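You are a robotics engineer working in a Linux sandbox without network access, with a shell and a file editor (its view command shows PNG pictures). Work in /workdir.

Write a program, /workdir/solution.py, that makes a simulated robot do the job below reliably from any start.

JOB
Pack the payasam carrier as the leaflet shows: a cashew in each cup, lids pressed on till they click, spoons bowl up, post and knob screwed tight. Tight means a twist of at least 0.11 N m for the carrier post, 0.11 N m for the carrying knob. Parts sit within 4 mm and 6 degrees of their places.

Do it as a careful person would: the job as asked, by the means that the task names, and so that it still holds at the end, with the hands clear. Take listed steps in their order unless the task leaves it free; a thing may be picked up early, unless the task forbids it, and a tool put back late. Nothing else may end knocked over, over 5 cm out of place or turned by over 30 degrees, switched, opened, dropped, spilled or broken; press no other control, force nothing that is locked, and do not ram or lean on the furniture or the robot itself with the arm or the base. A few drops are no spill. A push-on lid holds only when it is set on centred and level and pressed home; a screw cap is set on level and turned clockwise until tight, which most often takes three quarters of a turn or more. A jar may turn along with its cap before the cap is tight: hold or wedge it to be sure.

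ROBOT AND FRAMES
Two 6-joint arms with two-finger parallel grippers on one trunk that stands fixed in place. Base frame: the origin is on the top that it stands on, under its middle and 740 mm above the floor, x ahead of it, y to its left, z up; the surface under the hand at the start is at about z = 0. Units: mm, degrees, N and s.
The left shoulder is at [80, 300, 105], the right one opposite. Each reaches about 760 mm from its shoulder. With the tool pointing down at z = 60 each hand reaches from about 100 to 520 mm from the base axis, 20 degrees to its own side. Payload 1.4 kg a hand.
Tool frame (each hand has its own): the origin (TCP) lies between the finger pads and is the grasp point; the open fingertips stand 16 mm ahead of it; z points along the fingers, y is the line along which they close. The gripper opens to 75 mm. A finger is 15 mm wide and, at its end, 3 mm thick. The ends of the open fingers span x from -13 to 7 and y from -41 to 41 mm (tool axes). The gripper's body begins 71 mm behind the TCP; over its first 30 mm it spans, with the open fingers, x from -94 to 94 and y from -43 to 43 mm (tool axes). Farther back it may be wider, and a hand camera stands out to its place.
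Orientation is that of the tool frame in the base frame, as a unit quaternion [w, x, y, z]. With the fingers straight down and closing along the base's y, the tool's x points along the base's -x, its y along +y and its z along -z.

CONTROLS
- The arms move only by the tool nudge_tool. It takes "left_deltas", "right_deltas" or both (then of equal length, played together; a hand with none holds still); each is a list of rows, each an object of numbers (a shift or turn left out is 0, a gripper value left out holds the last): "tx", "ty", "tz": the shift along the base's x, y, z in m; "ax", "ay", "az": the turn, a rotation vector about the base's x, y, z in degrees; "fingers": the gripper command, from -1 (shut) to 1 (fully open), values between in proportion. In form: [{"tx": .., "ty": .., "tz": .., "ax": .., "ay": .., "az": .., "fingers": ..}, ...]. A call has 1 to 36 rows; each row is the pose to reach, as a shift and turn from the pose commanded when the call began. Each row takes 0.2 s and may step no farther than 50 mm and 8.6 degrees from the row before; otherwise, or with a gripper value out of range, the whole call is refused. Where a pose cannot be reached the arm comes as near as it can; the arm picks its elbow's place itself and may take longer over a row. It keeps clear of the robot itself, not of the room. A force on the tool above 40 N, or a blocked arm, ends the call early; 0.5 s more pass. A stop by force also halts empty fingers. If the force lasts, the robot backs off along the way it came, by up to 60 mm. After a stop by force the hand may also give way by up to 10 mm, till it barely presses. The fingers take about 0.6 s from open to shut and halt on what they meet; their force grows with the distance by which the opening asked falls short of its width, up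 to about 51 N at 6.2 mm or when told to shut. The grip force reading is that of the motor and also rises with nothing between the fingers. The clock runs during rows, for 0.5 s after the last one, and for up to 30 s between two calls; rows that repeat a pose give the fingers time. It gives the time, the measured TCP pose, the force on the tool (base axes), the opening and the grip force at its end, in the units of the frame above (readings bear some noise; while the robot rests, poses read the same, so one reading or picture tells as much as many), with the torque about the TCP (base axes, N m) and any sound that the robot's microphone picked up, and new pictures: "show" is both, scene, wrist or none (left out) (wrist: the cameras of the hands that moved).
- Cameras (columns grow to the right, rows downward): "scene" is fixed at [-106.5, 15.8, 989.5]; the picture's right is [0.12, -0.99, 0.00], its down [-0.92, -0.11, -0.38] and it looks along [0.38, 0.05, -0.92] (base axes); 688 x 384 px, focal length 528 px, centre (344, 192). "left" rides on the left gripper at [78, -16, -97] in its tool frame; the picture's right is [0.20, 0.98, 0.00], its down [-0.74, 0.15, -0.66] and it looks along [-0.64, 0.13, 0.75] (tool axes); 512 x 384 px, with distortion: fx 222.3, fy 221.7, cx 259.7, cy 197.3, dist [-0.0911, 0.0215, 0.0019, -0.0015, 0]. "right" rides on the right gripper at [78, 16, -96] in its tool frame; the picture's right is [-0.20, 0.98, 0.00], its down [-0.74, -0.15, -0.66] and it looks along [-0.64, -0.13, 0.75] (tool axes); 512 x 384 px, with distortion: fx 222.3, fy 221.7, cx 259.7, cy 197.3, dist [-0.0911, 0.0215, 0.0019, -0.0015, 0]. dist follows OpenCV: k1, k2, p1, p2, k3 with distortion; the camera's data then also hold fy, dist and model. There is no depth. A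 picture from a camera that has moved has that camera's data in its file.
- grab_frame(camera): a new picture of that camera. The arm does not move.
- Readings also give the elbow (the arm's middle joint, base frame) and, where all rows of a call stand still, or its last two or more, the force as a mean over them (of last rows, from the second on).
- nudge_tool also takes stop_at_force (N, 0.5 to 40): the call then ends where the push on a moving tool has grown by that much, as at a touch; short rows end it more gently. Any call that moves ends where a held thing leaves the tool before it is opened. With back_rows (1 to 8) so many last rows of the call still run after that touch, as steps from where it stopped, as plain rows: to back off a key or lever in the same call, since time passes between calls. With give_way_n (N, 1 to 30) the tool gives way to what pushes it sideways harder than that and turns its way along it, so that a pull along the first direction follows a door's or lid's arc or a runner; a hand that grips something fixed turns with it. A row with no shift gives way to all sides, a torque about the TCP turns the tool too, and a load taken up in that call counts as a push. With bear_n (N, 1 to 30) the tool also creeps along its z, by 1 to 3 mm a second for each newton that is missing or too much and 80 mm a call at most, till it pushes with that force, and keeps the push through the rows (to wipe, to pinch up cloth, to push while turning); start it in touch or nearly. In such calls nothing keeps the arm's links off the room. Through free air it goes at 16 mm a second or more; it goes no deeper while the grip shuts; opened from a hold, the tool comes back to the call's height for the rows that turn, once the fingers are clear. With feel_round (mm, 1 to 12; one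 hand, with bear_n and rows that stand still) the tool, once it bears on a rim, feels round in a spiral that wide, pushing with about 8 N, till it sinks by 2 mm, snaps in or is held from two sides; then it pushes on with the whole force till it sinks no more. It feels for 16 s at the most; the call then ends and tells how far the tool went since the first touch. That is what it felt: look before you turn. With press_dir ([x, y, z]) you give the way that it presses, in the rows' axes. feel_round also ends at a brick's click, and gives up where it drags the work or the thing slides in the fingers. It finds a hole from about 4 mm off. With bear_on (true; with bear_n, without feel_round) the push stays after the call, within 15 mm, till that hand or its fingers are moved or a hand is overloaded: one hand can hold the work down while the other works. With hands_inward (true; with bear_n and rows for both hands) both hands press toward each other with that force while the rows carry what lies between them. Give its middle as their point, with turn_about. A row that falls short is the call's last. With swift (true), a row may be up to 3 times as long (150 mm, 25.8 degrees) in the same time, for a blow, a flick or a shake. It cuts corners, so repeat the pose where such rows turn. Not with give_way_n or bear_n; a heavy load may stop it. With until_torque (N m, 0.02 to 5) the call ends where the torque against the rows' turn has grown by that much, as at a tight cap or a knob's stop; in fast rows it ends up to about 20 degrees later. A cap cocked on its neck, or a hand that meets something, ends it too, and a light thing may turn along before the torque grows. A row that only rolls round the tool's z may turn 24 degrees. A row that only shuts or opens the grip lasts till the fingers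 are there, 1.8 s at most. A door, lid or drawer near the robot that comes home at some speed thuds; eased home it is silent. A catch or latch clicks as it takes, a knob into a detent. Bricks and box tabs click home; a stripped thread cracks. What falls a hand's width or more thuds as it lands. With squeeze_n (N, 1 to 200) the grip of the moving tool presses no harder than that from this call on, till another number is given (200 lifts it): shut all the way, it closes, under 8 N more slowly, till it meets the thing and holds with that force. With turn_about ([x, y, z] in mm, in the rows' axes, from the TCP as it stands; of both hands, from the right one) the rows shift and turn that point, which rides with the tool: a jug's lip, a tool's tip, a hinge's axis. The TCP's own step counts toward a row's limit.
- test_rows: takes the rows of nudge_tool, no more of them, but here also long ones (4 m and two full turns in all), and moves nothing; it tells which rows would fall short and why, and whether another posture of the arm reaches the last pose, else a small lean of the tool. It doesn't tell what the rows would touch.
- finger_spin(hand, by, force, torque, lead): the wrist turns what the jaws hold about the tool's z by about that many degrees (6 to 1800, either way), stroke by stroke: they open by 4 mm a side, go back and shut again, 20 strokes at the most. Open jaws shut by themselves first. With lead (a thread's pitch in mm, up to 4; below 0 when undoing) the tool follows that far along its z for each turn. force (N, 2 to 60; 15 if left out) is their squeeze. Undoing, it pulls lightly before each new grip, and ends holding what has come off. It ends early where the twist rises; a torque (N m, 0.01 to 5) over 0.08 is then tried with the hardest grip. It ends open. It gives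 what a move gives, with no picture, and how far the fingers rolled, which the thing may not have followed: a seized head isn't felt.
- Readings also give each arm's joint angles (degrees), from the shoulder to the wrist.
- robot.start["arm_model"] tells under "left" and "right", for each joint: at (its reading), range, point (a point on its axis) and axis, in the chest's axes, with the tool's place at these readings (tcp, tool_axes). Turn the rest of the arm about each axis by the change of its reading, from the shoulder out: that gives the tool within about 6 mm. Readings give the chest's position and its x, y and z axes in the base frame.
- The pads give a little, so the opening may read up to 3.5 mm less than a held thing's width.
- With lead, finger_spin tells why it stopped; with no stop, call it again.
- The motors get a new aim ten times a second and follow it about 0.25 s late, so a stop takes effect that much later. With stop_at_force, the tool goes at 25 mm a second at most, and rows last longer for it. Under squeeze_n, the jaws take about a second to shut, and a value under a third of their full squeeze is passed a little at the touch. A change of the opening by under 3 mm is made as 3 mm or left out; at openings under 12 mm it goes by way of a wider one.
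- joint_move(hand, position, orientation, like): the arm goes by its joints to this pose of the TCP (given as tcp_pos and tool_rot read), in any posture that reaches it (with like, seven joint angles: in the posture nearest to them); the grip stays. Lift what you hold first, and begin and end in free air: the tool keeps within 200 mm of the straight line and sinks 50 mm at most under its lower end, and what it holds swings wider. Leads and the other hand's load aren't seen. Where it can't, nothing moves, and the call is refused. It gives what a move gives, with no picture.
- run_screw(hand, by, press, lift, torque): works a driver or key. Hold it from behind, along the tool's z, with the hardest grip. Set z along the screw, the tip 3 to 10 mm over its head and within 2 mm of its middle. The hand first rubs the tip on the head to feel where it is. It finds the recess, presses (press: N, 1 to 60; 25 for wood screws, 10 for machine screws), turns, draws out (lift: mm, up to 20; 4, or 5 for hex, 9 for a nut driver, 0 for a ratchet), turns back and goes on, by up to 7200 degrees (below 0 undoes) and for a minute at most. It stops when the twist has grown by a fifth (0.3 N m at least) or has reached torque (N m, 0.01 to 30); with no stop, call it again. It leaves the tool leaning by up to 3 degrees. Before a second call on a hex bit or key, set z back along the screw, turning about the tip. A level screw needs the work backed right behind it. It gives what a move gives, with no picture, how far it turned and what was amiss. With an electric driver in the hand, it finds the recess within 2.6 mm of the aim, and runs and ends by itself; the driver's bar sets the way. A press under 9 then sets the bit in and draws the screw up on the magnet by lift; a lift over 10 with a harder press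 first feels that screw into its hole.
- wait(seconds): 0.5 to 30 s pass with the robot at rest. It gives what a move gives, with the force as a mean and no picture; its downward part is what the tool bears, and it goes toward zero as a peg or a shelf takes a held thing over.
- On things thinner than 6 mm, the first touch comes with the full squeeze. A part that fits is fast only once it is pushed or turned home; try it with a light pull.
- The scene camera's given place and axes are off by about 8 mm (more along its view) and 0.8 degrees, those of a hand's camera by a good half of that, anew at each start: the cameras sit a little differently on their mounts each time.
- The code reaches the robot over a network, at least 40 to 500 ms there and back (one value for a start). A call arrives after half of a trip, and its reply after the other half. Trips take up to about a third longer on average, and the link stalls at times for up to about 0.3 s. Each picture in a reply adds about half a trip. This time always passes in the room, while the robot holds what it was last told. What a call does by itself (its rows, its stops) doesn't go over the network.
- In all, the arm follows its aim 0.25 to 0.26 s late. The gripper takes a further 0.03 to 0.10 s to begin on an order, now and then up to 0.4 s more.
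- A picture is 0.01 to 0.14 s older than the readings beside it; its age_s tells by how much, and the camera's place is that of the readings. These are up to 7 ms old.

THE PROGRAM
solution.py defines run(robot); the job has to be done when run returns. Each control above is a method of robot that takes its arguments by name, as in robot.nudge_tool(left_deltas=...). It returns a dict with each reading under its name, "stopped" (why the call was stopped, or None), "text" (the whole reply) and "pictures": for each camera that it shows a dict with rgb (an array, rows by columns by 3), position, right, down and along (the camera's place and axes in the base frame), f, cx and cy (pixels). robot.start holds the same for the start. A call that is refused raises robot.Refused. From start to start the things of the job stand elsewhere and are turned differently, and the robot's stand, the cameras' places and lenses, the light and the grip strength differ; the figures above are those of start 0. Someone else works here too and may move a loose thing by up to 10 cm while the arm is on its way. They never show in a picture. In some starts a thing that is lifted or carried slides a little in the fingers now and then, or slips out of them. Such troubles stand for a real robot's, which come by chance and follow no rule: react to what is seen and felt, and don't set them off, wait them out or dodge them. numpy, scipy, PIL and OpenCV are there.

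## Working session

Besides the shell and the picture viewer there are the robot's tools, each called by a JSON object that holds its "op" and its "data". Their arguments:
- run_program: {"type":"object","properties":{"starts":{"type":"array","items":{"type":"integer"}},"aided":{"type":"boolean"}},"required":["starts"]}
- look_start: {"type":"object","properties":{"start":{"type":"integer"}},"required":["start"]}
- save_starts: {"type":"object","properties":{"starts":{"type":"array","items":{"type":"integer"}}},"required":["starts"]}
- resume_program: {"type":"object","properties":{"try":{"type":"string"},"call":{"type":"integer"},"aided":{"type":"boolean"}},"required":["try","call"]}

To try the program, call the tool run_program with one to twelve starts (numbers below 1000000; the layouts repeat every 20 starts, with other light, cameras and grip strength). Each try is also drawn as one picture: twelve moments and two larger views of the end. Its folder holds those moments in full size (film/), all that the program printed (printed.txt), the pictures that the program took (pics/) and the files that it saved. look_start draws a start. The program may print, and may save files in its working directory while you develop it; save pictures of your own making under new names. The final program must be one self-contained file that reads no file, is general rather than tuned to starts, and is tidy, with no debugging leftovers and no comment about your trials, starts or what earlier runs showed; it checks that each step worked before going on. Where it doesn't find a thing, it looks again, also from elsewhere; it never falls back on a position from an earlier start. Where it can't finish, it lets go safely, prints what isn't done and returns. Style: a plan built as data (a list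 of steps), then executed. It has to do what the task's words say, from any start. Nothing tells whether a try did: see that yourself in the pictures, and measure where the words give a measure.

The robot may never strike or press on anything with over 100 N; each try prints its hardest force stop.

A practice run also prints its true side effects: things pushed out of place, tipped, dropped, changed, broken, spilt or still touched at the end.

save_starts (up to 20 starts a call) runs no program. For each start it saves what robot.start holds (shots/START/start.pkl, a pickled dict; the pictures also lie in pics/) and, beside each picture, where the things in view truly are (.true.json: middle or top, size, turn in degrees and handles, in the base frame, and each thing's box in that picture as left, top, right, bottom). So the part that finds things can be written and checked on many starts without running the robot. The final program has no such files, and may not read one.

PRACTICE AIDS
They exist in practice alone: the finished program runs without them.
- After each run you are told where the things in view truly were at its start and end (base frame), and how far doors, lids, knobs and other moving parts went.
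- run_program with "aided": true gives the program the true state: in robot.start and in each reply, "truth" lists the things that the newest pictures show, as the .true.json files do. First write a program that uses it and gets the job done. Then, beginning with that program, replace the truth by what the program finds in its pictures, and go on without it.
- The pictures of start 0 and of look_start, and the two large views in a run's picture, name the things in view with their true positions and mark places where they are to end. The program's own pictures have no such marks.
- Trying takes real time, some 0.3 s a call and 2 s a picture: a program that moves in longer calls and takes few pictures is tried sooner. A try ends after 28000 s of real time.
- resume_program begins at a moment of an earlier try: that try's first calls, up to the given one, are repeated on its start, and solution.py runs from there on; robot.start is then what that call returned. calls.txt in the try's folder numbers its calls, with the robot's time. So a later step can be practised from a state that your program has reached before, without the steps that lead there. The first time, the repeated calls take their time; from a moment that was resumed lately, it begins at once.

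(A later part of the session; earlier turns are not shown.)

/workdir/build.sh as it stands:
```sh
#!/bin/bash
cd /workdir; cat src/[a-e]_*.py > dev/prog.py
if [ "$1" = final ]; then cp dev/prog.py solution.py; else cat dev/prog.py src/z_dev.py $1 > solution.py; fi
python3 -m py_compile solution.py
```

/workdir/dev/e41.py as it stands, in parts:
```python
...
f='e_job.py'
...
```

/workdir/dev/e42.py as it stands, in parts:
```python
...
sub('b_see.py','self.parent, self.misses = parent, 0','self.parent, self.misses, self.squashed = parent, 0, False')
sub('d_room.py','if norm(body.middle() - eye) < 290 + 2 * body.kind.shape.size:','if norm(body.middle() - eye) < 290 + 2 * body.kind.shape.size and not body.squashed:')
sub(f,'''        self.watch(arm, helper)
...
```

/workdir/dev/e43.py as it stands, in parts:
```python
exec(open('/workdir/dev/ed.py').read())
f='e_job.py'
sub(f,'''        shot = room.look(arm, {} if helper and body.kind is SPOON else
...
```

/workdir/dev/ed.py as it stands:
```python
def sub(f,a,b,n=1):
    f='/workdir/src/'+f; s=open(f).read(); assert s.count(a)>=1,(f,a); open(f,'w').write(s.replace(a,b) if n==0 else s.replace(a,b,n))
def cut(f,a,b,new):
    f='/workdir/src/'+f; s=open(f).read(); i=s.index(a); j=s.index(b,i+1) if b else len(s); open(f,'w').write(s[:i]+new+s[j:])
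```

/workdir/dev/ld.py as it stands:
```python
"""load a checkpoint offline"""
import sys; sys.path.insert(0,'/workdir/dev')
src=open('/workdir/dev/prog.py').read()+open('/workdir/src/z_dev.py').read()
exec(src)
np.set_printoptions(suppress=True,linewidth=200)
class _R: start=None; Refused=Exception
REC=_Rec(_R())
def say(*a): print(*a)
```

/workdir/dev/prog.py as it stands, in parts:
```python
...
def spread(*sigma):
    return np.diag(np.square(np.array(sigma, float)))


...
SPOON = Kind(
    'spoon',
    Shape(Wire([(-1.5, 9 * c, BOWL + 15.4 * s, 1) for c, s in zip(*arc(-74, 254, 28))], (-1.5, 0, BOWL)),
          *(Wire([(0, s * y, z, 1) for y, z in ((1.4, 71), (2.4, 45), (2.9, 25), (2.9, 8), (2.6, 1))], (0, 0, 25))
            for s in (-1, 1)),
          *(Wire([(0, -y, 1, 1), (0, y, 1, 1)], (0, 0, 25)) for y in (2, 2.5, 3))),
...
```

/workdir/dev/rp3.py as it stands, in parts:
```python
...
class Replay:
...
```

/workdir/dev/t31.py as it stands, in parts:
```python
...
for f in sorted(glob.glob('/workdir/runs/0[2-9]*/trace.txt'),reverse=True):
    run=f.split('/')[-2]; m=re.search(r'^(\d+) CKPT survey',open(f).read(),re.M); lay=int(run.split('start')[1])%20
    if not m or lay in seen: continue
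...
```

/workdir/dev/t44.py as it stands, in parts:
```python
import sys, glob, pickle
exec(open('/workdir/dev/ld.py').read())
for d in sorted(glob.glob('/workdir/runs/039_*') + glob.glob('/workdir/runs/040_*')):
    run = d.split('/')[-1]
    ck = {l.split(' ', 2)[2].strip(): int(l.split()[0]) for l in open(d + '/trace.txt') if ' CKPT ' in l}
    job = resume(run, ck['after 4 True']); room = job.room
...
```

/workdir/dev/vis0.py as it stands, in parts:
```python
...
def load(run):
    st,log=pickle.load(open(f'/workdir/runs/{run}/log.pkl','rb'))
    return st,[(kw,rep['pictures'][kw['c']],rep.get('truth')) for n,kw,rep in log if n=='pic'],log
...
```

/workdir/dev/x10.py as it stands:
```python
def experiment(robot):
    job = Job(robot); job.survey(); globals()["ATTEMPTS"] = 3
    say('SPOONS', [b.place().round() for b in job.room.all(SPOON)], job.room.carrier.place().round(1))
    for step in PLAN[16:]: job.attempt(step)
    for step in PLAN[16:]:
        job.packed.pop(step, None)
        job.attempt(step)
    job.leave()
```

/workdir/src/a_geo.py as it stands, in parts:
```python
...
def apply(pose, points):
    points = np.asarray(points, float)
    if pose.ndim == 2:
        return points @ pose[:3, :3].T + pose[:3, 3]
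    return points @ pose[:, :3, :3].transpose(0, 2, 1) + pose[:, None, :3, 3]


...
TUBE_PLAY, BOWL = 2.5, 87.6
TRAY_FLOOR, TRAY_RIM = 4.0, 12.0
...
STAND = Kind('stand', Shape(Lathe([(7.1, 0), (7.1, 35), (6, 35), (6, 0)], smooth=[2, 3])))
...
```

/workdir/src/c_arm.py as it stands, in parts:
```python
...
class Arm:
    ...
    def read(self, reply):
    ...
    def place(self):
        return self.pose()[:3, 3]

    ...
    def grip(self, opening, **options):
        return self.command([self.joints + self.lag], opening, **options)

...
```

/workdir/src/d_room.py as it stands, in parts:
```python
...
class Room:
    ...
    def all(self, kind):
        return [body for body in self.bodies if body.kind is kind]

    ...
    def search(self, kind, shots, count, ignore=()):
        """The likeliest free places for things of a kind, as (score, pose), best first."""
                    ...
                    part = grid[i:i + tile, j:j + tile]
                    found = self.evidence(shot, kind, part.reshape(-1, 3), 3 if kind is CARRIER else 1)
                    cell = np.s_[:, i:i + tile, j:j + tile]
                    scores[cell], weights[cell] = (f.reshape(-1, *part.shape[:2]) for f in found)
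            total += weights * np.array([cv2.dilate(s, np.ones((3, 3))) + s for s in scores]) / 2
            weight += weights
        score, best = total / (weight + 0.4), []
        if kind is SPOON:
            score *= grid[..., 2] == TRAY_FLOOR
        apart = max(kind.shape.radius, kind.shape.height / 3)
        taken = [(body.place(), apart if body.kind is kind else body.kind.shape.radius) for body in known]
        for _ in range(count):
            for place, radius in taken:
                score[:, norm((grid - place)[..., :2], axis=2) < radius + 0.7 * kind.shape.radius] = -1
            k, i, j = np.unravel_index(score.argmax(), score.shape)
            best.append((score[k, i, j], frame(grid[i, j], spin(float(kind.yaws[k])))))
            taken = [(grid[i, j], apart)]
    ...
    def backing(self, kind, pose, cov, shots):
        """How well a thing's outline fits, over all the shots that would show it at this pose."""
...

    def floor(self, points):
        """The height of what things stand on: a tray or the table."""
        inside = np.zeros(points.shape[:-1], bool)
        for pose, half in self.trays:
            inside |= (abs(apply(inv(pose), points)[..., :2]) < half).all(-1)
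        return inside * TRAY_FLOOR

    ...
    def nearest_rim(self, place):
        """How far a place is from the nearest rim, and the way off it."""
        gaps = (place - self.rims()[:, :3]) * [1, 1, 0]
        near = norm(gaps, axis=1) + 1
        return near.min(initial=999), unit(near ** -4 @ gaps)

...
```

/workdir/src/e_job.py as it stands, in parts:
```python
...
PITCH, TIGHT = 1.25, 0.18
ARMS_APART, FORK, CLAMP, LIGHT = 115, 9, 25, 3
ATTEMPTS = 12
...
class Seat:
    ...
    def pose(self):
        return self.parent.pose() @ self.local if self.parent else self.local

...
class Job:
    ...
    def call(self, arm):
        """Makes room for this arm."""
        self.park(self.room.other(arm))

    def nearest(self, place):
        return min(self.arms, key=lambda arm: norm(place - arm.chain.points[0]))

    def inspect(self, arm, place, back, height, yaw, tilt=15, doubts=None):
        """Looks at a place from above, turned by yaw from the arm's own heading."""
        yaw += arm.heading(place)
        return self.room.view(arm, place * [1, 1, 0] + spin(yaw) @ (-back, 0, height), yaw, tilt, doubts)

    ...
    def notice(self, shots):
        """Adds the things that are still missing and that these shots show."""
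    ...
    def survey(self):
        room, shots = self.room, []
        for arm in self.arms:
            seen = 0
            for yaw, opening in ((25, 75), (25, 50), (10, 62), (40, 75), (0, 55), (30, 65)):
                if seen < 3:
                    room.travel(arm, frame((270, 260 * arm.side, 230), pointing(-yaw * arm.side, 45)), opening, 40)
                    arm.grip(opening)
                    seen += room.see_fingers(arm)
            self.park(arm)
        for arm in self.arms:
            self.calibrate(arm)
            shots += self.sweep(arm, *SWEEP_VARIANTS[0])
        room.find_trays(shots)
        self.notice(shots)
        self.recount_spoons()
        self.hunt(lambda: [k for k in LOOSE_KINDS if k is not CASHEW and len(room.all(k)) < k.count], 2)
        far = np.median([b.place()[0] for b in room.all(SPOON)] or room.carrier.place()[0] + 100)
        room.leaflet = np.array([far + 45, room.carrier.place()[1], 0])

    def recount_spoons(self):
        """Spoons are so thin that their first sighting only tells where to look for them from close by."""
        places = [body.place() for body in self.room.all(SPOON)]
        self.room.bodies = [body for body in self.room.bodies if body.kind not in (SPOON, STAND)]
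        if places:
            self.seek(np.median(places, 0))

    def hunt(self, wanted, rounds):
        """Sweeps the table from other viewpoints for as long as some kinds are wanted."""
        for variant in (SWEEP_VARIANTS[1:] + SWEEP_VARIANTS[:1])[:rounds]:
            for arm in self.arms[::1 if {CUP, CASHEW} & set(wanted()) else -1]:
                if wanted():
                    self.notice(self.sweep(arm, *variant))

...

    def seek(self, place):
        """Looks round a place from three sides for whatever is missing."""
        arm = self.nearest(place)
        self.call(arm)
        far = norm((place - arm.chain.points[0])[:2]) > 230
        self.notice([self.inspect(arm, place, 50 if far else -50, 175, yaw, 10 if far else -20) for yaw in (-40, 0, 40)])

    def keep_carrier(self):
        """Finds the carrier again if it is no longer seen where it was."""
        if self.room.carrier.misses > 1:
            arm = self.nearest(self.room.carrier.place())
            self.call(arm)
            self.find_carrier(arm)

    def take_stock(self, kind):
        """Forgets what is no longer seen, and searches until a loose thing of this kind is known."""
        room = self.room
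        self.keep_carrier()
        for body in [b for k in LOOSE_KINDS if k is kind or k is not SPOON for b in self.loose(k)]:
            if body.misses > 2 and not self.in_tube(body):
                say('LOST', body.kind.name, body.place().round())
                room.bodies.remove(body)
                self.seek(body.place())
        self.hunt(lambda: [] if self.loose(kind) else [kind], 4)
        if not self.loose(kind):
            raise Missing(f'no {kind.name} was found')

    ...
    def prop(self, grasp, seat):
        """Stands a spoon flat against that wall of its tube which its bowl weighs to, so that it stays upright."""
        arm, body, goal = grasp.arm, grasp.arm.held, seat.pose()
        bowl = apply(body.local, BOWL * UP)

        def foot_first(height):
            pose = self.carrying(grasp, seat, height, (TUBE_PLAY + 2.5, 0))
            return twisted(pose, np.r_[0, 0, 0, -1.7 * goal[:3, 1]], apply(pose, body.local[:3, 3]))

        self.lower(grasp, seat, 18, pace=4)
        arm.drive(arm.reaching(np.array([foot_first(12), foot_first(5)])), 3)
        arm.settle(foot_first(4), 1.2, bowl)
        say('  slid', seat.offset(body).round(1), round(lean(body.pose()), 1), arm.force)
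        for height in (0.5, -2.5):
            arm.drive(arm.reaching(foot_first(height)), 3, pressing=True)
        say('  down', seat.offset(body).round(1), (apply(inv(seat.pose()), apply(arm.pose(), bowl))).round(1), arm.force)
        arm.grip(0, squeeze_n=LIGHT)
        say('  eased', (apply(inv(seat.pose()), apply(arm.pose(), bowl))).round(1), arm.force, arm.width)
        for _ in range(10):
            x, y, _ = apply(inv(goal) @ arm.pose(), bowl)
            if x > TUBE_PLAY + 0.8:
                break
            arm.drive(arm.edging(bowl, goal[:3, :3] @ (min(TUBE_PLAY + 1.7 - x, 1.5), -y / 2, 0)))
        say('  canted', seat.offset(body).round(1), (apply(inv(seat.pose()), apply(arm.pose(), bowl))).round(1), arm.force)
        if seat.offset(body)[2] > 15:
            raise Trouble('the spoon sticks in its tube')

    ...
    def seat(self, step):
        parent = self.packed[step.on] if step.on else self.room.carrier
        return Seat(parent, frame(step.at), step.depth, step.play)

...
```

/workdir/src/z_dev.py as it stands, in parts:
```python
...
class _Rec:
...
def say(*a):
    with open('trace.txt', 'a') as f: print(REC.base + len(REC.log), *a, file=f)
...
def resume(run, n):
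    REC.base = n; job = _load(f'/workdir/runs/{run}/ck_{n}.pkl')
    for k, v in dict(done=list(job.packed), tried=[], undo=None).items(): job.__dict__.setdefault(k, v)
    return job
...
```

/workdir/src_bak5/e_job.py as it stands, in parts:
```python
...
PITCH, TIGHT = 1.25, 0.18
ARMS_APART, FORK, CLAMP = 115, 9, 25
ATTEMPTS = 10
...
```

```bash
cd /workdir; cat src/a_geo.py
```

```text
"""Pack the payasam carrier as its leaflet shows.

Every part is found and followed in the hand cameras by fitting its outline.
One Kalman filter holds the parts' poses together with the arms' own errors,
so a hand is always steered relative to what its camera has just seen.
Lengths are in mm, angles in degrees; a twist is a shift and a rotation vector.
"""
from dataclasses import dataclass

import cv2
import numpy as np
from numpy.linalg import inv, norm, solve
from scipy.spatial.distance import cdist
from scipy.spatial.transform import Rotation

RAD = np.pi / 180
UP = np.array([0., 0., 1.])


class Trouble(Exception):
    """A step did not work out."""


class Missing(Trouble):
    """A part is nowhere to be found."""


class Misfit(Trouble):
    """A part that was set on would not fasten, and has to be set on anew."""


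# ---------------------------------------------------------------- geometry

def turn(vector):
    return Rotation.from_rotvec(np.asarray(vector, float) * RAD).as_matrix()


def spin(degrees):
    return turn(np.multiply.outer(degrees, UP))


def angles(matrix):
    return Rotation.from_matrix(matrix).as_rotvec() / RAD


def frame(place=(0, 0, 0), axes=np.eye(3)):
    place = np.asarray(place, float)
    pose = np.zeros(np.broadcast_shapes(place.shape[:-1], axes.shape[:-2]) + (4, 4))
    pose[..., :3, :3], pose[..., :3, 3], pose[..., 3, 3] = axes, place, 1
    return pose


def apply(pose, points):
    points = np.asarray(points, float)
    if pose.ndim == 2:
        return points @ pose[:3, :3].T + pose[:3, 3]
    return points @ pose[:, :3, :3].transpose(0, 2, 1) + pose[:, None, :3, 3]


def raised(pose, height):
    return frame(np.multiply.outer(height, UP)) @ pose


def twisted(pose, twist, about=None):
    about = pose[:3, 3] if about is None else about
    return frame(about + twist[:3], turn(twist[3:])) @ frame(-about) @ pose


def between(start, end):
    """The twist, about the start's origin, that leads from one pose to another."""
    rotation = end[..., :3, :3] @ start[..., :3, :3].swapaxes(-1, -2)
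    return np.concatenate([end[..., :3, 3] - start[..., :3, 3], angles(rotation)], -1)


def lever(offset):
    """Restates a twist about a point that lies this far away."""
    matrix = np.eye(6)
    matrix[:3, 3:] = np.cross(np.eye(3), offset).T * RAD
    return matrix


def spread(*sigma):
    return np.diag(np.square(np.array(sigma, float)))


def unit(vectors):
    return vectors / (norm(vectors, axis=-1, keepdims=True) + 1e-12)


def bearing(vector):
    return np.arctan2(vector[..., 1], vector[..., 0]) / RAD


def wrapped(degrees, period=360):
    return (degrees + period / 2) % period - period / 2


def pointing(yaw, tilt):
    """Tool axes: fingers down, leant forward by tilt, then turned by yaw."""
    return spin(yaw) @ turn(np.multiply.outer(tilt, [0, -1, 0])) @ np.diag([-1., 1, -1])


def righting(axis, most=180):
    """The least rotation that brings this axis upright, or as much of it as is allowed."""
    return turn(unit(np.cross(axis, UP)) * min(np.arccos(np.clip(axis[2], -1, 1)) / RAD, most))


def lean(pose):
    return np.arccos(np.clip(pose[2, 2], -1, 1)) / RAD


# ------------------------------------------------------------------ shapes

class Lathe:
    """A round solid, given by (radius, height) from its foot round to its top."""

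    def __init__(self, profile, at=(0, 0), smooth=()):
        self.profile, self.at = np.array(profile, float), np.array([*at, 0.])
        self.corners = [i for i, (r, _) in enumerate(profile) if r > 0 and i not in smooth]
        self.runs = np.diff(self.profile, axis=0)
        self.normals = unit(self.runs[:, ::-1] * [1, -1])
        self.bands = np.c_[np.tile(at, (len(self.runs), 1)), self.profile[:-1], self.runs]

    def outline(self, eye, step):
        """Points of its corners and silhouette, their tangents and outward normals."""
        eye, found = eye - self.at, []
        for i in self.corners:
            r, z = self.profile[i]
            a = np.linspace(0, 2 * np.pi, max(10, int(2 * np.pi * r / step)), endpoint=False)
            out = np.c_[np.cos(a), np.sin(a), 0 * a]
            nr, nz = unit(self.normals[max(i - 1, 0):i + 1].sum(0))
            found.append((r * out + z * UP, np.cross(UP, out), nr * out + nz * UP))
        for start, run, (nr, nz) in zip(self.profile, self.runs, self.normals):
            graze = (nr * start[0] + nz * (start[1] - eye[2])) / (nr * norm(eye[:2]) + 1e-9)
            count = int(norm(run) / step + 0.3)
            if nr < 0.3 or abs(graze) >= 1 or not count:
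                continue
            r, z = (start + np.outer((np.arange(count) + 0.5) / count, run)).T[..., None]
            for a in bearing(eye) * RAD + np.arccos(graze) * np.array([-1, 1]):
                out = np.tile([np.cos(a), np.sin(a), 0], (count, 1))
                found.append((r * out + z * UP, unit(run[0] * out + run[1] * UP), nr * out + nz * UP))
        points, tangents, normals = map(np.vstack, zip(*found))
        return points + self.at, tangents, normals


class Wire:
    """A line through (x, y, z, radius) knots: a bent rod, or the rounded edge of a blade round this inner point."""
    bands = np.zeros((0, 6))

    def __init__(self, knots, inner=None):
        self.knots, self.inner = np.array(knots, float), inner
        self.run = np.r_[0, np.cumsum(norm(np.diff(self.knots[:, :3], axis=0), axis=1))]

    def outline(self, eye, step):
        count = max(3, int(self.run[-1] / step))
        along = (np.arange(count) + 0.5) / count * self.run[-1]
        ends = [np.stack([np.interp(along + d, self.run, c) for c in self.knots.T], 1) for d in (-0.3, 0.3)]
        side = unit(np.cross(ends[1][:, :3] - ends[0][:, :3], eye - ends[0][:, :3]))
        signs = (-1, 1) if self.inner is None else [np.sign((side * (ends[0][:, :3] - self.inner)).sum(1))[:, None]]
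        a, b = (np.vstack([end[:, :3] + s * side * end[:, 3:] for s in signs]) for end in ends)
        return (a + b) / 2, unit(b - a), unit(eye - a)


class Beads(Wire):
    """A plump solid, made of overlapping balls (x, y, z, radius)."""

    def outline(self, eye, step):
        centres, radii = self.knots[:, :3], self.knots[:, 3]
        ray = unit(centres.mean(0) - eye)
        side = unit(np.cross(ray, (0.1, 0, 1)))
        around = np.transpose(arc(0, 360, int(8 * radii.max() / step) + 8))[:-1] @ [side, np.cross(ray, side)]
        points = (centres[:, None] + radii[:, None, None] * around).reshape(-1, 3)
        free = (norm(np.cross(points[:, None] - centres, ray), axis=2) > radii - 0.01).all(1)
        normals = np.tile(around, (len(radii), 1))[free]
        return points[free], np.cross(ray, normals), normals


class Shape:
    def __init__(self, *pieces):
        self.pieces = pieces
        self.bands = np.vstack([piece.bands for piece in pieces])
        self.cloud = self.outline(np.array([300., 200, 100]), 5)[0]
        low, high = self.cloud.min(0), self.cloud.max(0)
        self.radius, self.height = norm(self.cloud[:, :2], axis=1).max(), high[2]
        self.middle = np.array([0, 0, (low[2] + high[2]) / 2])
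        self.size = norm(self.cloud - self.middle, axis=1).max()

    def outline(self, eye, step):
        return [np.vstack(x) for x in zip(*(piece.outline(eye, step) for piece in self.pieces))]

    def hides(self, points, eye):
        """Which points lie behind one of its conical bands, seen from the eye."""
        cx, cy, r0, z0, dr, dz = self.bands.T
        dz = np.where(dz == 0, 1e-3, dz)
        (x, y, z), (u, v, w) = points.T[..., None], (eye - points).T[..., None]
        x, y, r, s = x - cx, y - cy, r0 + dr / dz * (z - z0), dr / dz * w
        a, b, c = u * u + v * v - s * s, x * u + y * v - r * s, x * x + y * y - r * r
        with np.errstate(all='ignore'):
            t = (np.multiply.outer([-1, 1], np.sqrt(b * b - a * c)) - b) / a
            part = (z + t * w - z0) / dz
        return ((t > 0) & (t < 1) & (part >= 0) & (part <= 1)).any((0, 2))


def arc(start, end, count):
    a = np.linspace(start, end, count) * RAD
    return np.cos(a), np.sin(a)


def patch(radius, low, high):
    """A spiral of points on which a thing's colour is sampled."""
    return np.c_[np.transpose(arc(0, 1510, 12)) * np.linspace(0.6, 1, 12)[:, None] * radius,
                 np.linspace(low, high, 12)]


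# Colours as (log red/green, log green/blue, log brightness): the mean and its spread.
STEEL = (0, 0.02, 0), (0.13, 0.14, 1.2)
MIRROR = (0, 0.04, 0), (0.22, 0.18, 1.0)
PAYASAM = (0.4, 0.85, 0), (0.13, 0.3, 1.0)
NUT = (0.14, 0.46, 0.6), (0.1, 0.15, 0.6)
ORANGE = (0.56, 0.8, 0.5), (0.17, 0.33, 0.8)
CREAM = (0.02, 0.03, 0.55), (0.12, 0.14, 0.6)
BLACK = (0.03, 0.03, -1.2), (0.17, 0.17, 0.7)

DECK = 6.2
RINGS = [(x, y) for x in (40.15, -40.15) for y in (40.15, -40.15)]
TUBES = [(78, 0), (0, 78), (-78, 0), (0, -78)]
RING_TOP, TUBE_TOP, STUD_TOP = 18.7, 43.4, 17.2
TUBE_PLAY, BOWL = 2.5, 87.6
TRAY_FLOOR, TRAY_RIM = 4.0, 12.0


@dataclass(eq=False)
class Kind:
    """A kind of thing: how it looks and how it is gripped."""
    name: str
    shape: Shape
    count: int = 1
    patch: np.ndarray = None
    tint: tuple = STEEL
    yaws: tuple = (0,)      # the turns at which it is looked for
    clear: float = 0.3      # the support above which a fit of its outline is believed
    tips: float = 1.3       # how high above its foot the fingertips take it
    width: float = 0
    give: float = 6         # how much less than its width the shut fingers may read
    squeeze: float = 25
    spare: float = 15       # how much wider than it the fingers open
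    sides: tuple = ()       # the hand's yaws that suit it; any, if it is round

    @property
    def low(self):
        """Whether the fingertips take it close above what it stands on."""
        return self.tips < 5


CARRIER = Kind(
    'carrier',
    Shape(Lathe([(95.8, 0), (95.8, DECK), (0, DECK)], smooth=[0]),
          Lathe([(3.6, DECK), (3.6, STUD_TOP), (0, STUD_TOP)]),
          *(Lathe([(24, DECK + 0.1), (24.7, RING_TOP), (22.8, DECK + 0.1)], at) for at in RINGS),
          *(Lathe([(7.3, DECK + 0.1), (7.3, TUBE_TOP), (6.8, TUBE_TOP), (6.8, DECK)], at, [2, 3]) for at in TUBES)),
    patch=patch(90, 6, 6), yaws=range(0, 90, 15))
POST = Kind(
    'post', Shape(Lathe([(8.75, 0), (8.75, 60.6), (3.7, 60.6), (3.7, 90.5), (2.9, 92), (0, 92)], smooth=[3])),
    patch=patch(3, 10, 55), tint=MIRROR, clear=0.22, tips=32, width=17.5, squeeze=50)
CUP = Kind(
    'cup', Shape(Lathe([(21.4, 0), (25.8, 52.9), (26.1, 54.6), (24, 54.6), (24.5, 39.6), (0, 39.6)], smooth=[1])),
    count=4, patch=patch(10, 48, 48), tint=PAYASAM, tips=34, width=51)
CASHEW = Kind(
    'cashew',
    Shape(Beads([(8.4 * c, 8.4 * s - 4.5, 4.5, 4.55 - 1.6 * c ** 6) for c, s in zip(*arc(12, 168, 13))])),
    count=4, patch=np.c_[np.transpose(arc(25, 155, 6)) * 8.4 - (0, 4.5), [5.5] * 6], tint=NUT,
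    yaws=range(0, 360, 30), clear=0.24, width=23, give=16, squeeze=6, spare=10)
LID = Kind(
    'lid', Shape(Lathe([(28.7, 0), (28.7, 11.8), (0, 11.8)])),
    count=4, patch=patch(22, 12, 12), tint=ORANGE, tips=1.8, width=57.5, squeeze=30)
PLATE = Kind(
    'plate', Shape(Lathe([(47.3, 0), (47.3, 4), (10, 1.6), (10, 11.6), (4.3, 11.6), (4.3, 0)], smooth=[0, 5])),
    patch=patch(40, 2, 2), tips=3.2, width=20, squeeze=40)
WASHER = Kind(
    'washer', Shape(Lathe([(11, 0), (11, 7.8), (4, 7.8), (4, 0)], smooth=[3])),
    patch=patch(8.5, 7, 7), tint=CREAM, width=22, give=7, squeeze=5)
KNOB = Kind(
    'knob', Shape(Lathe([(12.3, 0), (9.7, 18.9), (16.4, 25.7), (16.4, 36.8), (0, 40)], smooth=[1])),
    patch=patch(9, 15, 36), tint=BLACK, clear=0.24, tips=22, width=35, squeeze=30)
SPOON = Kind(
    'spoon',
    Shape(Wire([(-1.5, 9 * c, BOWL + 15.4 * s, 1) for c, s in zip(*arc(-74, 254, 28))], (-1.5, 0, BOWL)),
          *(Wire([(0, s * y, z, 1) for y, z in ((1.4, 71), (2.4, 45), (2.9, 25), (2.9, 8), (2.6, 1))], (0, 0, 25))
            for s in (-1, 1)),
          *(Wire([(0, -y, 1, 1), (0, y, 1, 1)], (0, 0, 25)) for y in (2, 2.5, 3))),
    count=4, patch=patch(2, 78, 96), tint=MIRROR, clear=0.22, tips=77, width=20, squeeze=20, sides=(0,))
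STAND = Kind('stand', Shape(Lathe([(7.1, 0), (7.1, 35), (6, 35), (6, 0)], smooth=[2, 3])))

# The right hand as seen by its camera; the left one is its mirror image.
CAMERA_MOUNT = frame((78.2, 16.1, -97.2), Rotation.from_matrix(
    [[-0.2033, -0.7383, -0.6431], [0.9791, -0.1533, -0.1336], [0, -0.6568, 0.7541]]).as_matrix())
FINGER_EDGES = (
    [(-65.9, 3.3, -55), (-5.8, -0.3, 12.6), (6.2, 0.3, 13.8), (6.2, 2.8, 13.8),
     (6.75, 7.5, -13.9), (6.5, 25.2, -55.7), (6.5, 25.2, -60)],
    [(-56.5, -2.4, -45), (-5.8, 0.3, 12.6), (6.2, -0.3, 13.8), (6.2, -2.8, 13.8),
     (7.2, -6.8, -14.1), (6.5, -22.85, -50.7), (5.1, -24.25, -66)])
FULL_OPENING = 75.0
TIP = np.array([2., 0, 15])
```

```bash
cd /workdir; export OMP_NUM_THREADS=1; ./build.sh dev/x10.py; cat > dev/t42.py <<'EOF'
import sys
exec(open('/workdir/dev/rp3.py').read())
run_ = sys.argv[1]
RP = Replay(run_, 0, 75); REC = _Rec(RP)
keep = []
_n = Job.notice
def notice2(self, shots):
    keep.append(shots)
    if len(keep) == 2: raise End
    _n(self, shots)
Job.notice = notice2
job = Job(REC)
try: job.survey()
except End: pass
room = job.room
tr = {}
for n, kw, r in RP.log[:80]:
    for t in (r.get('truth') or []) if n == 'grab_frame' else []:
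        if 'spoon' in t['name'] and 'stand' not in t['name']: tr[t['name']] = t['centre']
        if 'carrier base' in t['name']: car = np.array(t['centre'])
off = room.carrier.place()[:2] - car[:2]
true = np.array([np.array(c[:2]) + off for c in tr.values()])
print(run_, 'true', true.round().tolist())
cov = spread(4, 3, 0.5, 2, 3, 1)
for name, shots in (('sweep', keep[0]), ('close', keep[1]), ('both', keep[0] + keep[1])):
    found = [(score, room.backing(SPOON, pose, cov, shots), pose) for score, pose in room.search(SPOON, shots, 7)]
    found.sort(key=lambda f: -f[0] * f[1] ** 2)
    out = []
    for s, b, p in found:
        d = p[:2, 3] - true; k = norm(d, axis=1).argmin()
        out.append((f'{d[k].round()}' if norm(d[k]) < 20 else f'X{p[:2,3].round()}') + f'{s:.2f}/{b:.2f}')
    print('  ', name, *out)
EOF
for s in 73 46 42; do python3 dev/t42.py 041_start$s; done > /tmp/a.txt 2>&1 &
for s in 48 74 76; do python3 dev/t42.py 041_start$s; done > /tmp/b.txt 2>&1; wait; cat /tmp/a.txt /tmp/b.txt
```

```text
041_start73 true [[412.0, -290.0]]
   sweep [-2.  0.]0.17/0.45 X[ 400. -234.]0.13/0.43 X[ 402. -188.]0.15/0.39 X[ 400. -138.]0.14/0.39 X[ 208. -270.]0.11/0.26 X[ 208. -228.]0.14/0.21 X[210. -98.]0.07/0.13
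   close [4. 2.]0.12/0.42 X[ 410. -240.]0.14/0.38 X[ 408. -192.]0.10/0.38 X[ 380. -338.]0.07/0.40 X[ 428. -110.]0.17/0.24 X[ 436. -152.]0.07/0.29 X[ 290. -286.]0.10/0.12
   both [0. 0.]0.16/0.45 X[ 412. -140.]0.13/0.42 X[ 400. -188.]0.14/0.39 X[ 412. -240.]0.14/0.38 X[ 208. -228.]0.14/0.21 X[ 208. -270.]0.11/0.23 X[208. -98.]0.07/0.14
041_start46 true [[412.0, -291.0]]
   sweep [-4.  3.]0.15/0.44 X[ 402. -184.]0.17/0.39 X[ 412. -138.]0.12/0.43 X[ 410. -236.]0.12/0.37 X[ 206. -262.]0.21/0.22 X[ 208. -220.]0.13/0.16 X[ 214. -100.]0.07/0.13
   close X[ 410. -240.]0.16/0.50 [0. 1.]0.18/0.40 X[ 410. -140.]0.11/0.45 X[ 398. -352.]0.10/0.38 X[ 400. -190.]0.09/0.36 X[ 440. -172.]0.11/0.24 X[ 284. -206.]0.07/0.07
   both [0. 1.]0.16/0.41 X[ 412. -238.]0.14/0.44 X[ 410. -140.]0.12/0.42 X[ 402. -186.]0.13/0.39 X[ 398. -346.]0.07/0.39 X[ 206. -262.]0.21/0.22 X[ 208. -220.]0.13/0.16
041_start42 true [[409.0, -243.0]]
   sweep X[ 408. -144.]0.19/0.42 X[ 400. -190.]0.20/0.39 [-1.  1.]0.19/0.38 X[410. -92.]0.20/0.37 X[212. 408.]0.10/0.27 X[216. 196.]0.11/0.20 X[ 202. -242.]0.13/0.15
   close X[ 408. -192.]0.16/0.48 X[ 410. -144.]0.19/0.43 [ 1. -1.]0.18/0.44 X[410. -92.]0.16/0.46 X[ 382. -298.]0.04/0.33 X[ 286. -198.]0.04/0.11 X[ 278. -156.]0.09/0.07
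   both X[ 410. -144.]0.21/0.43 X[ 408. -192.]0.18/0.44 X[410. -92.]0.20/0.40 [1. 1.]0.19/0.41 X[212. 408.]0.10/0.27 X[216. 196.]0.11/0.20 X[ 202. -242.]0.13/0.15
041_start48 true [[411.0, -189.0]]
   sweep X[412. -88.]0.19/0.43 [-9.  3.]0.21/0.40 X[ 412. -138.]0.17/0.44 X[412. -38.]0.15/0.40 X[356. 292.]0.07/0.27 X[208.  -8.]0.07/0.19 X[204. 250.]0.09/0.15
   close [3. 1.]0.17/0.48 X[414. -38.]0.14/0.45 X[ 414. -138.]0.15/0.44 X[414. -88.]0.13/0.43 X[ 402. -236.]0.05/0.36 X[ 286. -138.]0.12/0.16 X[286. -92.]0.06/0.07
   both [3. 1.]0.20/0.45 X[ 412. -138.]0.17/0.45 X[412. -88.]0.18/0.42 X[414. -38.]0.17/0.41 X[356. 292.]0.07/0.27 X[204. 250.]0.09/0.15 X[ 212. -208.]0.07/0.15
041_start74 true [[411.0, -240.0]]
   sweep X[ 410. -140.]0.18/0.42 X[ 412. -188.]0.19/0.39 X[412. -88.]0.17/0.40 [1. 2.]0.16/0.40 X[206. 252.]0.16/0.35 X[ 208. -254.]0.15/0.26 X[216. 194.]0.14/0.22
   close [5. 0.]0.20/0.48 X[ 414. -188.]0.16/0.49 X[414. -90.]0.13/0.45 X[ 414. -140.]0.15/0.41 X[444. -60.]0.09/0.28 X[ 282. -150.]0.16/0.08 X[ 288. -192.]0.05/0.13
   both X[ 414. -188.]0.19/0.44 [5. 2.]0.19/0.44 X[ 412. -140.]0.18/0.40 X[412. -90.]0.17/0.41 X[206. 252.]0.16/0.35 X[ 208. -254.]0.15/0.26 X[216. 194.]0.14/0.22
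041_start76 true [[350.0, -295.0]]
   sweep X[ 354. -244.]0.18/0.41 X[ 358. -194.]0.18/0.42 [2. 3.]0.16/0.42 X[ 360. -144.]0.16/0.39 X[ 146. -280.]0.07/0.46 X[ 150. -228.]0.07/0.39 X[ 142. -332.]0.12/0.30
   close X[ 358. -144.]0.17/0.44 X[ 354. -244.]0.15/0.46 [4. 1.]0.15/0.42 X[ 358. -194.]0.17/0.39 X[ 322. -348.]0.05/0.37 X[ 388. -110.]0.07/0.28 X[ 242. -382.]0.03/0.06
   both X[ 354. -244.]0.18/0.43 X[ 358. -194.]0.18/0.41 X[ 360. -144.]0.18/0.40 [4. 1.]0.17/0.42 X[ 146. -280.]0.07/0.46 X[ 150. -228.]0.07/0.39 X[ 142. -332.]0.12/0.30
```

```bash
cd /workdir; ls shots | head -30; ls shots/0 shots/0/pics; python3 - <<'EOF'
import json,glob
d=json.load(open(glob.glob('/workdir/shots/0/pics/*scene*.true.json')[0]))
L=d if isinstance(d,list) else d.get('things',d)
for t in L: print(str(t)[:200])
EOF
```

```text
0
1
10
11
12
13
14
15
16
17
18
19
2
3
4
5
6
7
8
9
shots/0:
pics
start.pkl

shots/0/pics:
000_left.json
000_left.png
000_left.true.json
000_right.json
000_right.png
000_right.true.json
000_scene.json
000_scene.png
000_scene.true.json
{'name': 'carrier base', 'centre': [315.0, 70.0, 22.0], 'size': [192.0, 192.0, 43.0], 'yaw': -90.0, 'tilt': 0, 'foot_top_z': [0.0, 43.0], 'box': [294, 141, 389, 232]}
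{'name': 'payasam cup', 'centre': [228.0, 220.0, 32.0], 'size': [52.0, 52.0, 55.0], 'yaw': -132.0, 'tilt': 0, 'foot_top_z': [4.0, 59.0], 'box': [243, 196, 272, 229]}
{'name': 'payasam spoon', 'centre': [414.0, -90.0, 56.0], 'size': [21.0, 4.0, 104.0], 'yaw': -90.0, 'tilt': 4, 'foot_top_z': [4.0, 107.0], 'box': [423, 126, 435, 149]}
{'name': 'payasam cup', 'centre': [231.0, 319.0, 32.0], 'size': [52.0, 52.0, 55.0], 'yaw': 126.0, 'tilt': 0, 'foot_top_z': [4.0, 59.0], 'box': [194, 189, 223, 222]}
{'name': 'fried cashew', 'centre': [300.0, 354.0, 9.0], 'size': [25.0, 17.0, 9.0], 'yaw': -56.0, 'tilt': 0, 'foot_top_z': [4.0, 13.0], 'box': [197, 173, 208, 181]}
{'name': 'payasam spoon', 'centre': [414.0, -140.0, 56.0], 'size': [21.0, 4.0, 104.0], 'yaw': -90.0, 'tilt': 4, 'foot_top_z': [4.0, 107.0], 'box': [448, 129, 461, 152]}
{'name': 'payasam cup', 'centre': [406.0, 261.0, 32.0], 'size': [52.0, 52.0, 55.0], 'yaw': -168.0, 'tilt': 0, 'foot_top_z': [4.0, 59.0], 'box': [240, 113, 267, 146]}
{'name': 'fried cashew', 'centre': [306.0, 434.0, 9.0], 'size': [25.0, 17.0, 9.0], 'yaw': 56.0, 'tilt': 0, 'foot_top_z': [4.0, 13.0]}
{'name': 'payasam spoon', 'centre': [414.0, -190.0, 56.0], 'size': [21.0, 4.0, 104.0], 'yaw': -90.0, 'tilt': 4, 'foot_top_z': [4.0, 107.0], 'box': [473, 132, 488, 154]}
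{'name': 'payasam cup', 'centre': [364.0, 337.0, 32.0], 'size': [52.0, 52.0, 55.0], 'yaw': 93.0, 'tilt': 0, 'foot_top_z': [4.0, 59.0], 'box': [200, 127, 228, 160]}
{'name': 'fried cashew', 'centre': [313.0, 249.0, 9.0], 'size': [25.0, 17.0, 9.0], 'yaw': 26.0, 'tilt': 0, 'foot_top_z': [4.0, 13.0], 'box': [249, 172, 257, 182]}
{'name': 'payasam spoon', 'centre': [414.0, -240.0, 56.0], 'size': [21.0, 4.0, 104.0], 'yaw': -90.0, 'tilt': 4, 'foot_top_z': [4.0, 107.0], 'box': [497, 135, 514, 157]}
{'name': 'keeper plate', 'centre': [265.0, -283.0, 10.0], 'size': [94.0, 94.0, 12.0], 'yaw': 90.0, 'tilt': 0, 'foot_top_z': [4.0, 16.0], 'box': [493, 207, 542, 253]}
{'name': 'thick washer', 'centre': [368.0, -262.0, 8.0], 'size': [22.0, 22.0, 8.0], 'yaw': -164.0, 'tilt': 0, 'foot_top_z': [4.0, 12.0], 'box': [501, 175, 513, 186]}
{'name': 'cup lid', 'centre': [253.0, -95.0, 10.0], 'size': [59.0, 59.0, 12.0], 'yaw': 90.0, 'tilt': 0, 'foot_top_z': [4.0, 17.0], 'box': [406, 209, 436, 239]}
{'name': 'cup lid', 'centre': [253.0, -180.0, 10.0], 'size': [59.0, 59.0, 12.0], 'yaw': 90.0, 'tilt': 0, 'foot_top_z': [4.0, 17.0], 'box': [449, 214, 480, 244]}
```

```bash
cd /workdir; export OMP_NUM_THREADS=1; cat > /tmp/t.py <<'EOF'
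exec(open('/workdir/dev/ld.py').read())
import glob,os
for d in sorted(glob.glob('/workdir/runs/0[234]*')):
    try:
        n=[int(l.split()[0]) for l in open(d+'/trace.txt') if 'CKPT survey' in l]
        if not n: continue
        job=resume(os.path.basename(d),n[0]); room=job.room
        print(os.path.basename(d), [(tuple(b.place()[:2].round().astype(int).tolist()), round(room.nearest_rim(b.place())[0]-1)) for b in room.all(SPOON)], [(p[:2,3].round().tolist(), (2*h).round().tolist()) for p,h in room.trays if p[1,3]<0])
    except Exception as e: print(d, repr(e)[:60])
EOF
python3 /tmp/t.py
```

```text
022_start3 [((114, 628), 201), ((362, -288), 32), ((362, -238), 32), ((364, -140), 30)] [([276.0, -242.0], [236.0, 288.0])]
022_start4 [((408, -290), 30), ((122, 638), 210), ((410, -190), 30), ((410, -240), 29)] [([320.0, -241.0], [292.0, 237.0])]
022_start5 [((406, -188), 38), ((416, -140), 28), ((412, -88), 32), ((424, -190), 20)] [([325.0, -143.0], [238.0, 290.0])]
022_start9 [((404, -490), 38), ((420, -496), 22), ((406, -440), 36), ((204, -384), 3)] [([324.0, -444.0], [288.0, 236.0])]
023_start19 [((414, -338), 28), ((410, -388), 32), ((210, -270), 2), ((410, -238), 32)] [([325.0, -340.0], [234.0, 284.0])]
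023_start2 [((408, -242), 28), ((406, -144), 31), ((406, -92), 32), ((400, -190), 37)] [([318.0, -197.0], [292.0, 238.0])]
023_start3 [((364, -290), 30), ((362, -240), 32), ((364, -140), 30), ((364, -190), 30)] [([276.0, -242.0], [288.0, 236.0])]
023_start5 [((406, -188), 38), ((404, -138), 40), ((406, -88), 38), ((404, -40), 40)] [([325.0, -143.0], [290.0, 238.0])]
023_start8 [((404, -184), 40), ((410, -86), 34), ((412, -138), 32), ((410, -36), 34)] [([325.0, -143.0], [294.0, 238.0])]
023_start9 [((402, -490), 38), ((410, -442), 30), ((404, -340), 36), ((410, -392), 30)] [([322.0, -442.0], [288.0, 236.0])]
024_start2 [((408, -142), 30), ((408, -242), 30), ((400, -190), 38), ((408, -92), 30)] [([318.0, -197.0], [240.0, 290.0])]
024_start3 [((362, -290), 32), ((362, -240), 32), ((364, -140), 30), ((362, -190), 32)] [([276.0, -242.0], [288.0, 236.0])]
024_start5 [((406, -188), 38), ((414, -140), 30), ((406, -88), 38), ((404, -40), 40)] [([326.0, -143.0], [290.0, 236.0])]
024_start8 [((406, -188), 38), ((412, -138), 32), ((410, -86), 34), ((414, -38), 30)] [([325.0, -144.0], [292.0, 238.0])]
025_start2 [((408, -142), 30), ((408, -242), 30), ((406, -190), 32), ((408, -92), 30)] [([318.0, -197.0], [290.0, 240.0])]
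025_start5 [((406, -188), 38), ((404, -138), 40), ((406, -88), 38), ((404, -40), 40)] [([325.0, -143.0], [238.0, 290.0])]
025_start8 [((406, -188), 38), ((410, -88), 34), ((412, -140), 32), ((414, -38), 30)] [([326.0, -144.0], [292.0, 236.0])]
026_start18 [((410, -140), 32), ((404, -190), 38), ((410, -90), 32), ((414, -40), 28)] [([323.0, -143.0], [290.0, 238.0])]
026_start5 [((404, -188), 38), ((414, -140), 28), ((404, -88), 38), ((404, -40), 38)] [([324.0, -142.0], [288.0, 236.0])]
026_start8 [((406, -188), 40), ((410, -138), 36), ((410, -86), 36), ((414, -38), 32)] [([327.0, -143.0], [290.0, 238.0])]
027_start0 [((410, -188), 32), ((412, -88), 30), ((412, -238), 30), ((412, -138), 30)] [([322.0, -193.0], [290.0, 240.0])]
027_start16 [((356, -194), 29), ((350, -242), 32), ((350, -292), 29), ((348, -144), 41)] [([265.0, -241.0], [287.0, 236.0])]
027_start17 [((362, -288), 28), ((352, -188), 39), ((362, -238), 29), ((362, -138), 30)] [([274.0, -242.0], [289.0, 234.0])]
027_start2 [((408, -144), 28), ((398, -190), 38), ((406, -242), 30), ((398, -92), 38)] [([317.0, -197.0], [238.0, 290.0])]
027_start9 [((400, -490), 38), ((402, -440), 37), ((402, -340), 38), ((412, -392), 27)] [([321.0, -443.0], [289.0, 235.0])]
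/workdir/runs/028_start16 FileNotFoundError(2, 'No such file or directory')
035_start20 [((412, -140), 30), ((414, -238), 28), ((404, -188), 38), ((414, -88), 28)] [([323.0, -194.0], [292.0, 238.0])]
035_start21 [((416, -340), 26), ((414, -288), 28), ((414, -188), 28), ((412, -238), 30)] [([324.0, -291.0], [290.0, 236.0])]
035_start23 [((364, -288), 28), ((354, -186), 38), ((364, -140), 28), ((356, -236), 36)] [([275.0, -241.0], [234.0, 286.0])]
035_start24 [((408, -290), 27), ((400, -188), 38), ((410, -140), 29), ((406, -240), 30)] [([319.0, -240.0], [290.0, 234.0])]
035_start25 [((406, -188), 38), ((414, -138), 30), ((414, -88), 30), ((404, -38), 40)] [([325.0, -142.0], [292.0, 238.0])]
035_start39 [((414, -338), 28), ((414, -388), 28), ((416, -238), 26), ((406, -288), 36)] [([325.0, -341.0], [286.0, 234.0])]
039_start42 [((408, -144), 30), ((408, -242), 30), ((410, -92), 28), ((400, -190), 38)] [([319.0, -196.0], [292.0, 238.0])]
039_start46 [((403, -288), 34), ((409, -190), 28), ((406, -238), 32), ((410, -138), 28)] [([320.0, -242.0], [288.0, 236.0])]
039_start47 [((412, -290), 30), ((402, -188), 40), ((412, -140), 30), ((414, -238), 28)] [([324.0, -242.0], [288.0, 236.0])]
039_start48 [((412, -88), 32), ((412, -188), 32), ((412, -138), 32), ((414, -38), 30)] [([325.0, -143.0], [290.0, 238.0])]
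039_start50 [((412, -290), 28), ((402, -188), 38), ((410, -140), 30), ((412, -240), 28)] [([323.0, -242.0], [288.0, 234.0])]
039_start51 [((412, -140), 30), ((412, -188), 30), ((414, -90), 28), ((410, -240), 32)] [([324.0, -193.0], [290.0, 236.0])]
040_start69 [((402, -490), 40), ((412, -342), 30), ((410, -442), 32), ((414, -394), 28)] [([324.0, -443.0], [290.0, 236.0])]
040_start72 [((410, -290), 32), ((412, -140), 30), ((402, -186), 40), ((410, -240), 32)] [([324.0, -243.0], [290.0, 236.0])]
040_start73 [((410, -290), 28), ((402, -188), 36), ((400, -138), 38), ((208, -262), 2)] [([322.0, -242.0], [232.0, 288.0])]
040_start74 [((410, -140), 32), ((410, -188), 32), ((412, -88), 30), ((410, -240), 32)] [([323.0, -193.0], [290.0, 238.0])]
040_start75 [((414, -238), 28), ((414, -88), 28), ((412, -188), 30), ((414, -138), 28)] [([324.0, -193.0], [290.0, 236.0])]
040_start76 [((358, -194), 29), ((356, -244), 28), ((352, -294), 30), ((360, -144), 29)] [([266.0, -242.0], [290.0, 238.0])]
041_start42 [((408, -192), 30), ((410, -144), 28), ((410, -244), 28), ((410, -92), 28)] [([319.0, -197.0], [238.0, 290.0])]
041_start46 [((406, -241), 33), ((407, -291), 31), ((406, -141), 34), ((400, -346), 38)] [([321.0, -242.0], [290.0, 237.0])]
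041_start48 [((414, -188), 28), ((414, -38), 28), ((414, -138), 28), ((414, -88), 28)] [([324.0, -142.0], [292.0, 236.0])]
041_start73 [((410, -292), 27), ((409, -241), 28), ((428, -110), 10), ((216, -284), 10)] [([322.0, -242.0], [288.0, 232.0])]
041_start74 [((416, -240), 28), ((414, -188), 30), ((414, -90), 30), ((414, -140), 30)] [([325.0, -193.0], [290.0, 238.0])]
041_start76 [((358, -144), 31), ((354, -244), 30), ((354, -294), 27), ((358, -194), 29)] [([266.0, -242.0], [290.0, 238.0])]
```

```bash
cd /workdir; export OMP_NUM_THREADS=1; cp -r src src_bak6; cat dev/ed.py; cat > /tmp/e.py <<'EOF'
exec(open('/workdir/dev/ed.py').read())
sub('d_room.py', '''    def floor(self, points):
        """The height of what things stand on: a tray or the table."""''', '''    def floor(self, points, inset=0):
        """The height of what things stand on: a tray, at least this far from its rim, or the table."""''')
sub('d_room.py', "[..., :2]) < half).all(-1)", "[..., :2]) < half - inset).all(-1)")
sub('d_room.py', "score *= grid[..., 2] == TRAY_FLOOR", "score *= self.floor(grid, STAND_FOOT) > 0")
sub('a_geo.py', "TRAY_FLOOR, TRAY_RIM = 4.0, 12.0", "TRAY_FLOOR, TRAY_RIM, STAND_FOOT = 4.0, 12.0, 17.0")
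sub('e_job.py', "self.recount_spoons()", "self.recount_spoons(shots)")
cut('e_job.py', "    def recount_spoons(self):", "    def hunt(", '''    def recount_spoons(self, shots):
        """Spoons are so thin that these shots only tell where to take more of them from close by."""
        places = [body.place() for body in self.room.all(SPOON)]
        if places:
            shots = shots + self.surround(np.median(places, 0))
            self.room.bodies = [body for body in self.room.bodies if body.kind not in (SPOON, STAND)]
            self.notice(shots)

''')
cut('e_job.py', "    def seek(self, place):", "    def keep_carrier(", '''    def surround(self, place):
        """Pictures of a place from three sides."""
        arm = self.nearest(place)
        self.call(arm)
        far = norm((place - arm.chain.points[0])[:2]) > 230
        return [self.inspect(arm, place, 50 if far else -50, 175, yaw, 10 if far else -20) for yaw in (-40, 0, 40)]

''')
sub('e_job.py', "self.seek(body.place())", "self.notice(self.surround(body.place()))")
sub('e_job.py', "        arm.grip(0, squeeze_n=LIGHT)\n        say('  eased', (apply(inv(seat.pose()), apply(arm.pose(), bowl))).round(1), arm.force, arm.width)\n", "")
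sub('e_job.py', "            if x > TUBE_PLAY + 0.8:", "            if x > TUBE_PLAY + 0.3:")
sub('e_job.py', "min(TUBE_PLAY + 1.7 - x, 1.5)", "min(TUBE_PLAY + 1.7 - x, 1.8)")
sub('e_job.py', "ARMS_APART, FORK, CLAMP, LIGHT = 115, 9, 25, 3", "ARMS_APART, FORK, CLAMP = 115, 9, 25")
EOF
python3 /tmp/e.py; grep -n "seek\|LIGHT" src/*.py; ./build.sh; cat dev/sum.sh
```

```text
def sub(f,a,b,n=1):
    f='/workdir/src/'+f; s=open(f).read(); assert s.count(a)>=1,(f,a); open(f,'w').write(s.replace(a,b) if n==0 else s.replace(a,b,n))
def cut(f,a,b,new):
    f='/workdir/src/'+f; s=open(f).read(); i=s.index(a); j=s.index(b,i+1) if b else len(s); open(f,'w').write(s[:i]+new+s[j:])
#!/bin/bash
# summary of full runs
for d in /workdir/runs/$1_start*; do echo "== ${d##*_} last: $(grep CKPT $d/trace.txt | tail -1)"; grep -E 'STEP|TRUE|TROUBLE|LOST|CARRIER|relay|other arm|Trace|Error|  !' $d/trace.txt | grep -v "snap\|click\|so far\|torque grew" | sed 's/  */ /g; s/\[ /[/g' | awk '/STEP/{printf " |%s",$3; next} /TRUE/{x=$4;y=$5;gsub(/[][]/,"",x);gsub(/[][]/,"",y); r=sqrt(x*x+y*y); if($3!="cashew" && (r>2.9||$(NF-2)>2||($3=="spoon"&&($NF>3||$NF<-3)))) printf " T%.1f/t%s/y%s",r,$(NF-2),$NF; next} /relay/{printf " relay"; next} /other arm/{printf " GUARD"; next} /  ?!/{printf " {%s %s}",$1,substr($0,index($0,"!")+2,48); next} {printf " <%s>",$0}' | fold -w 400; echo; done
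```

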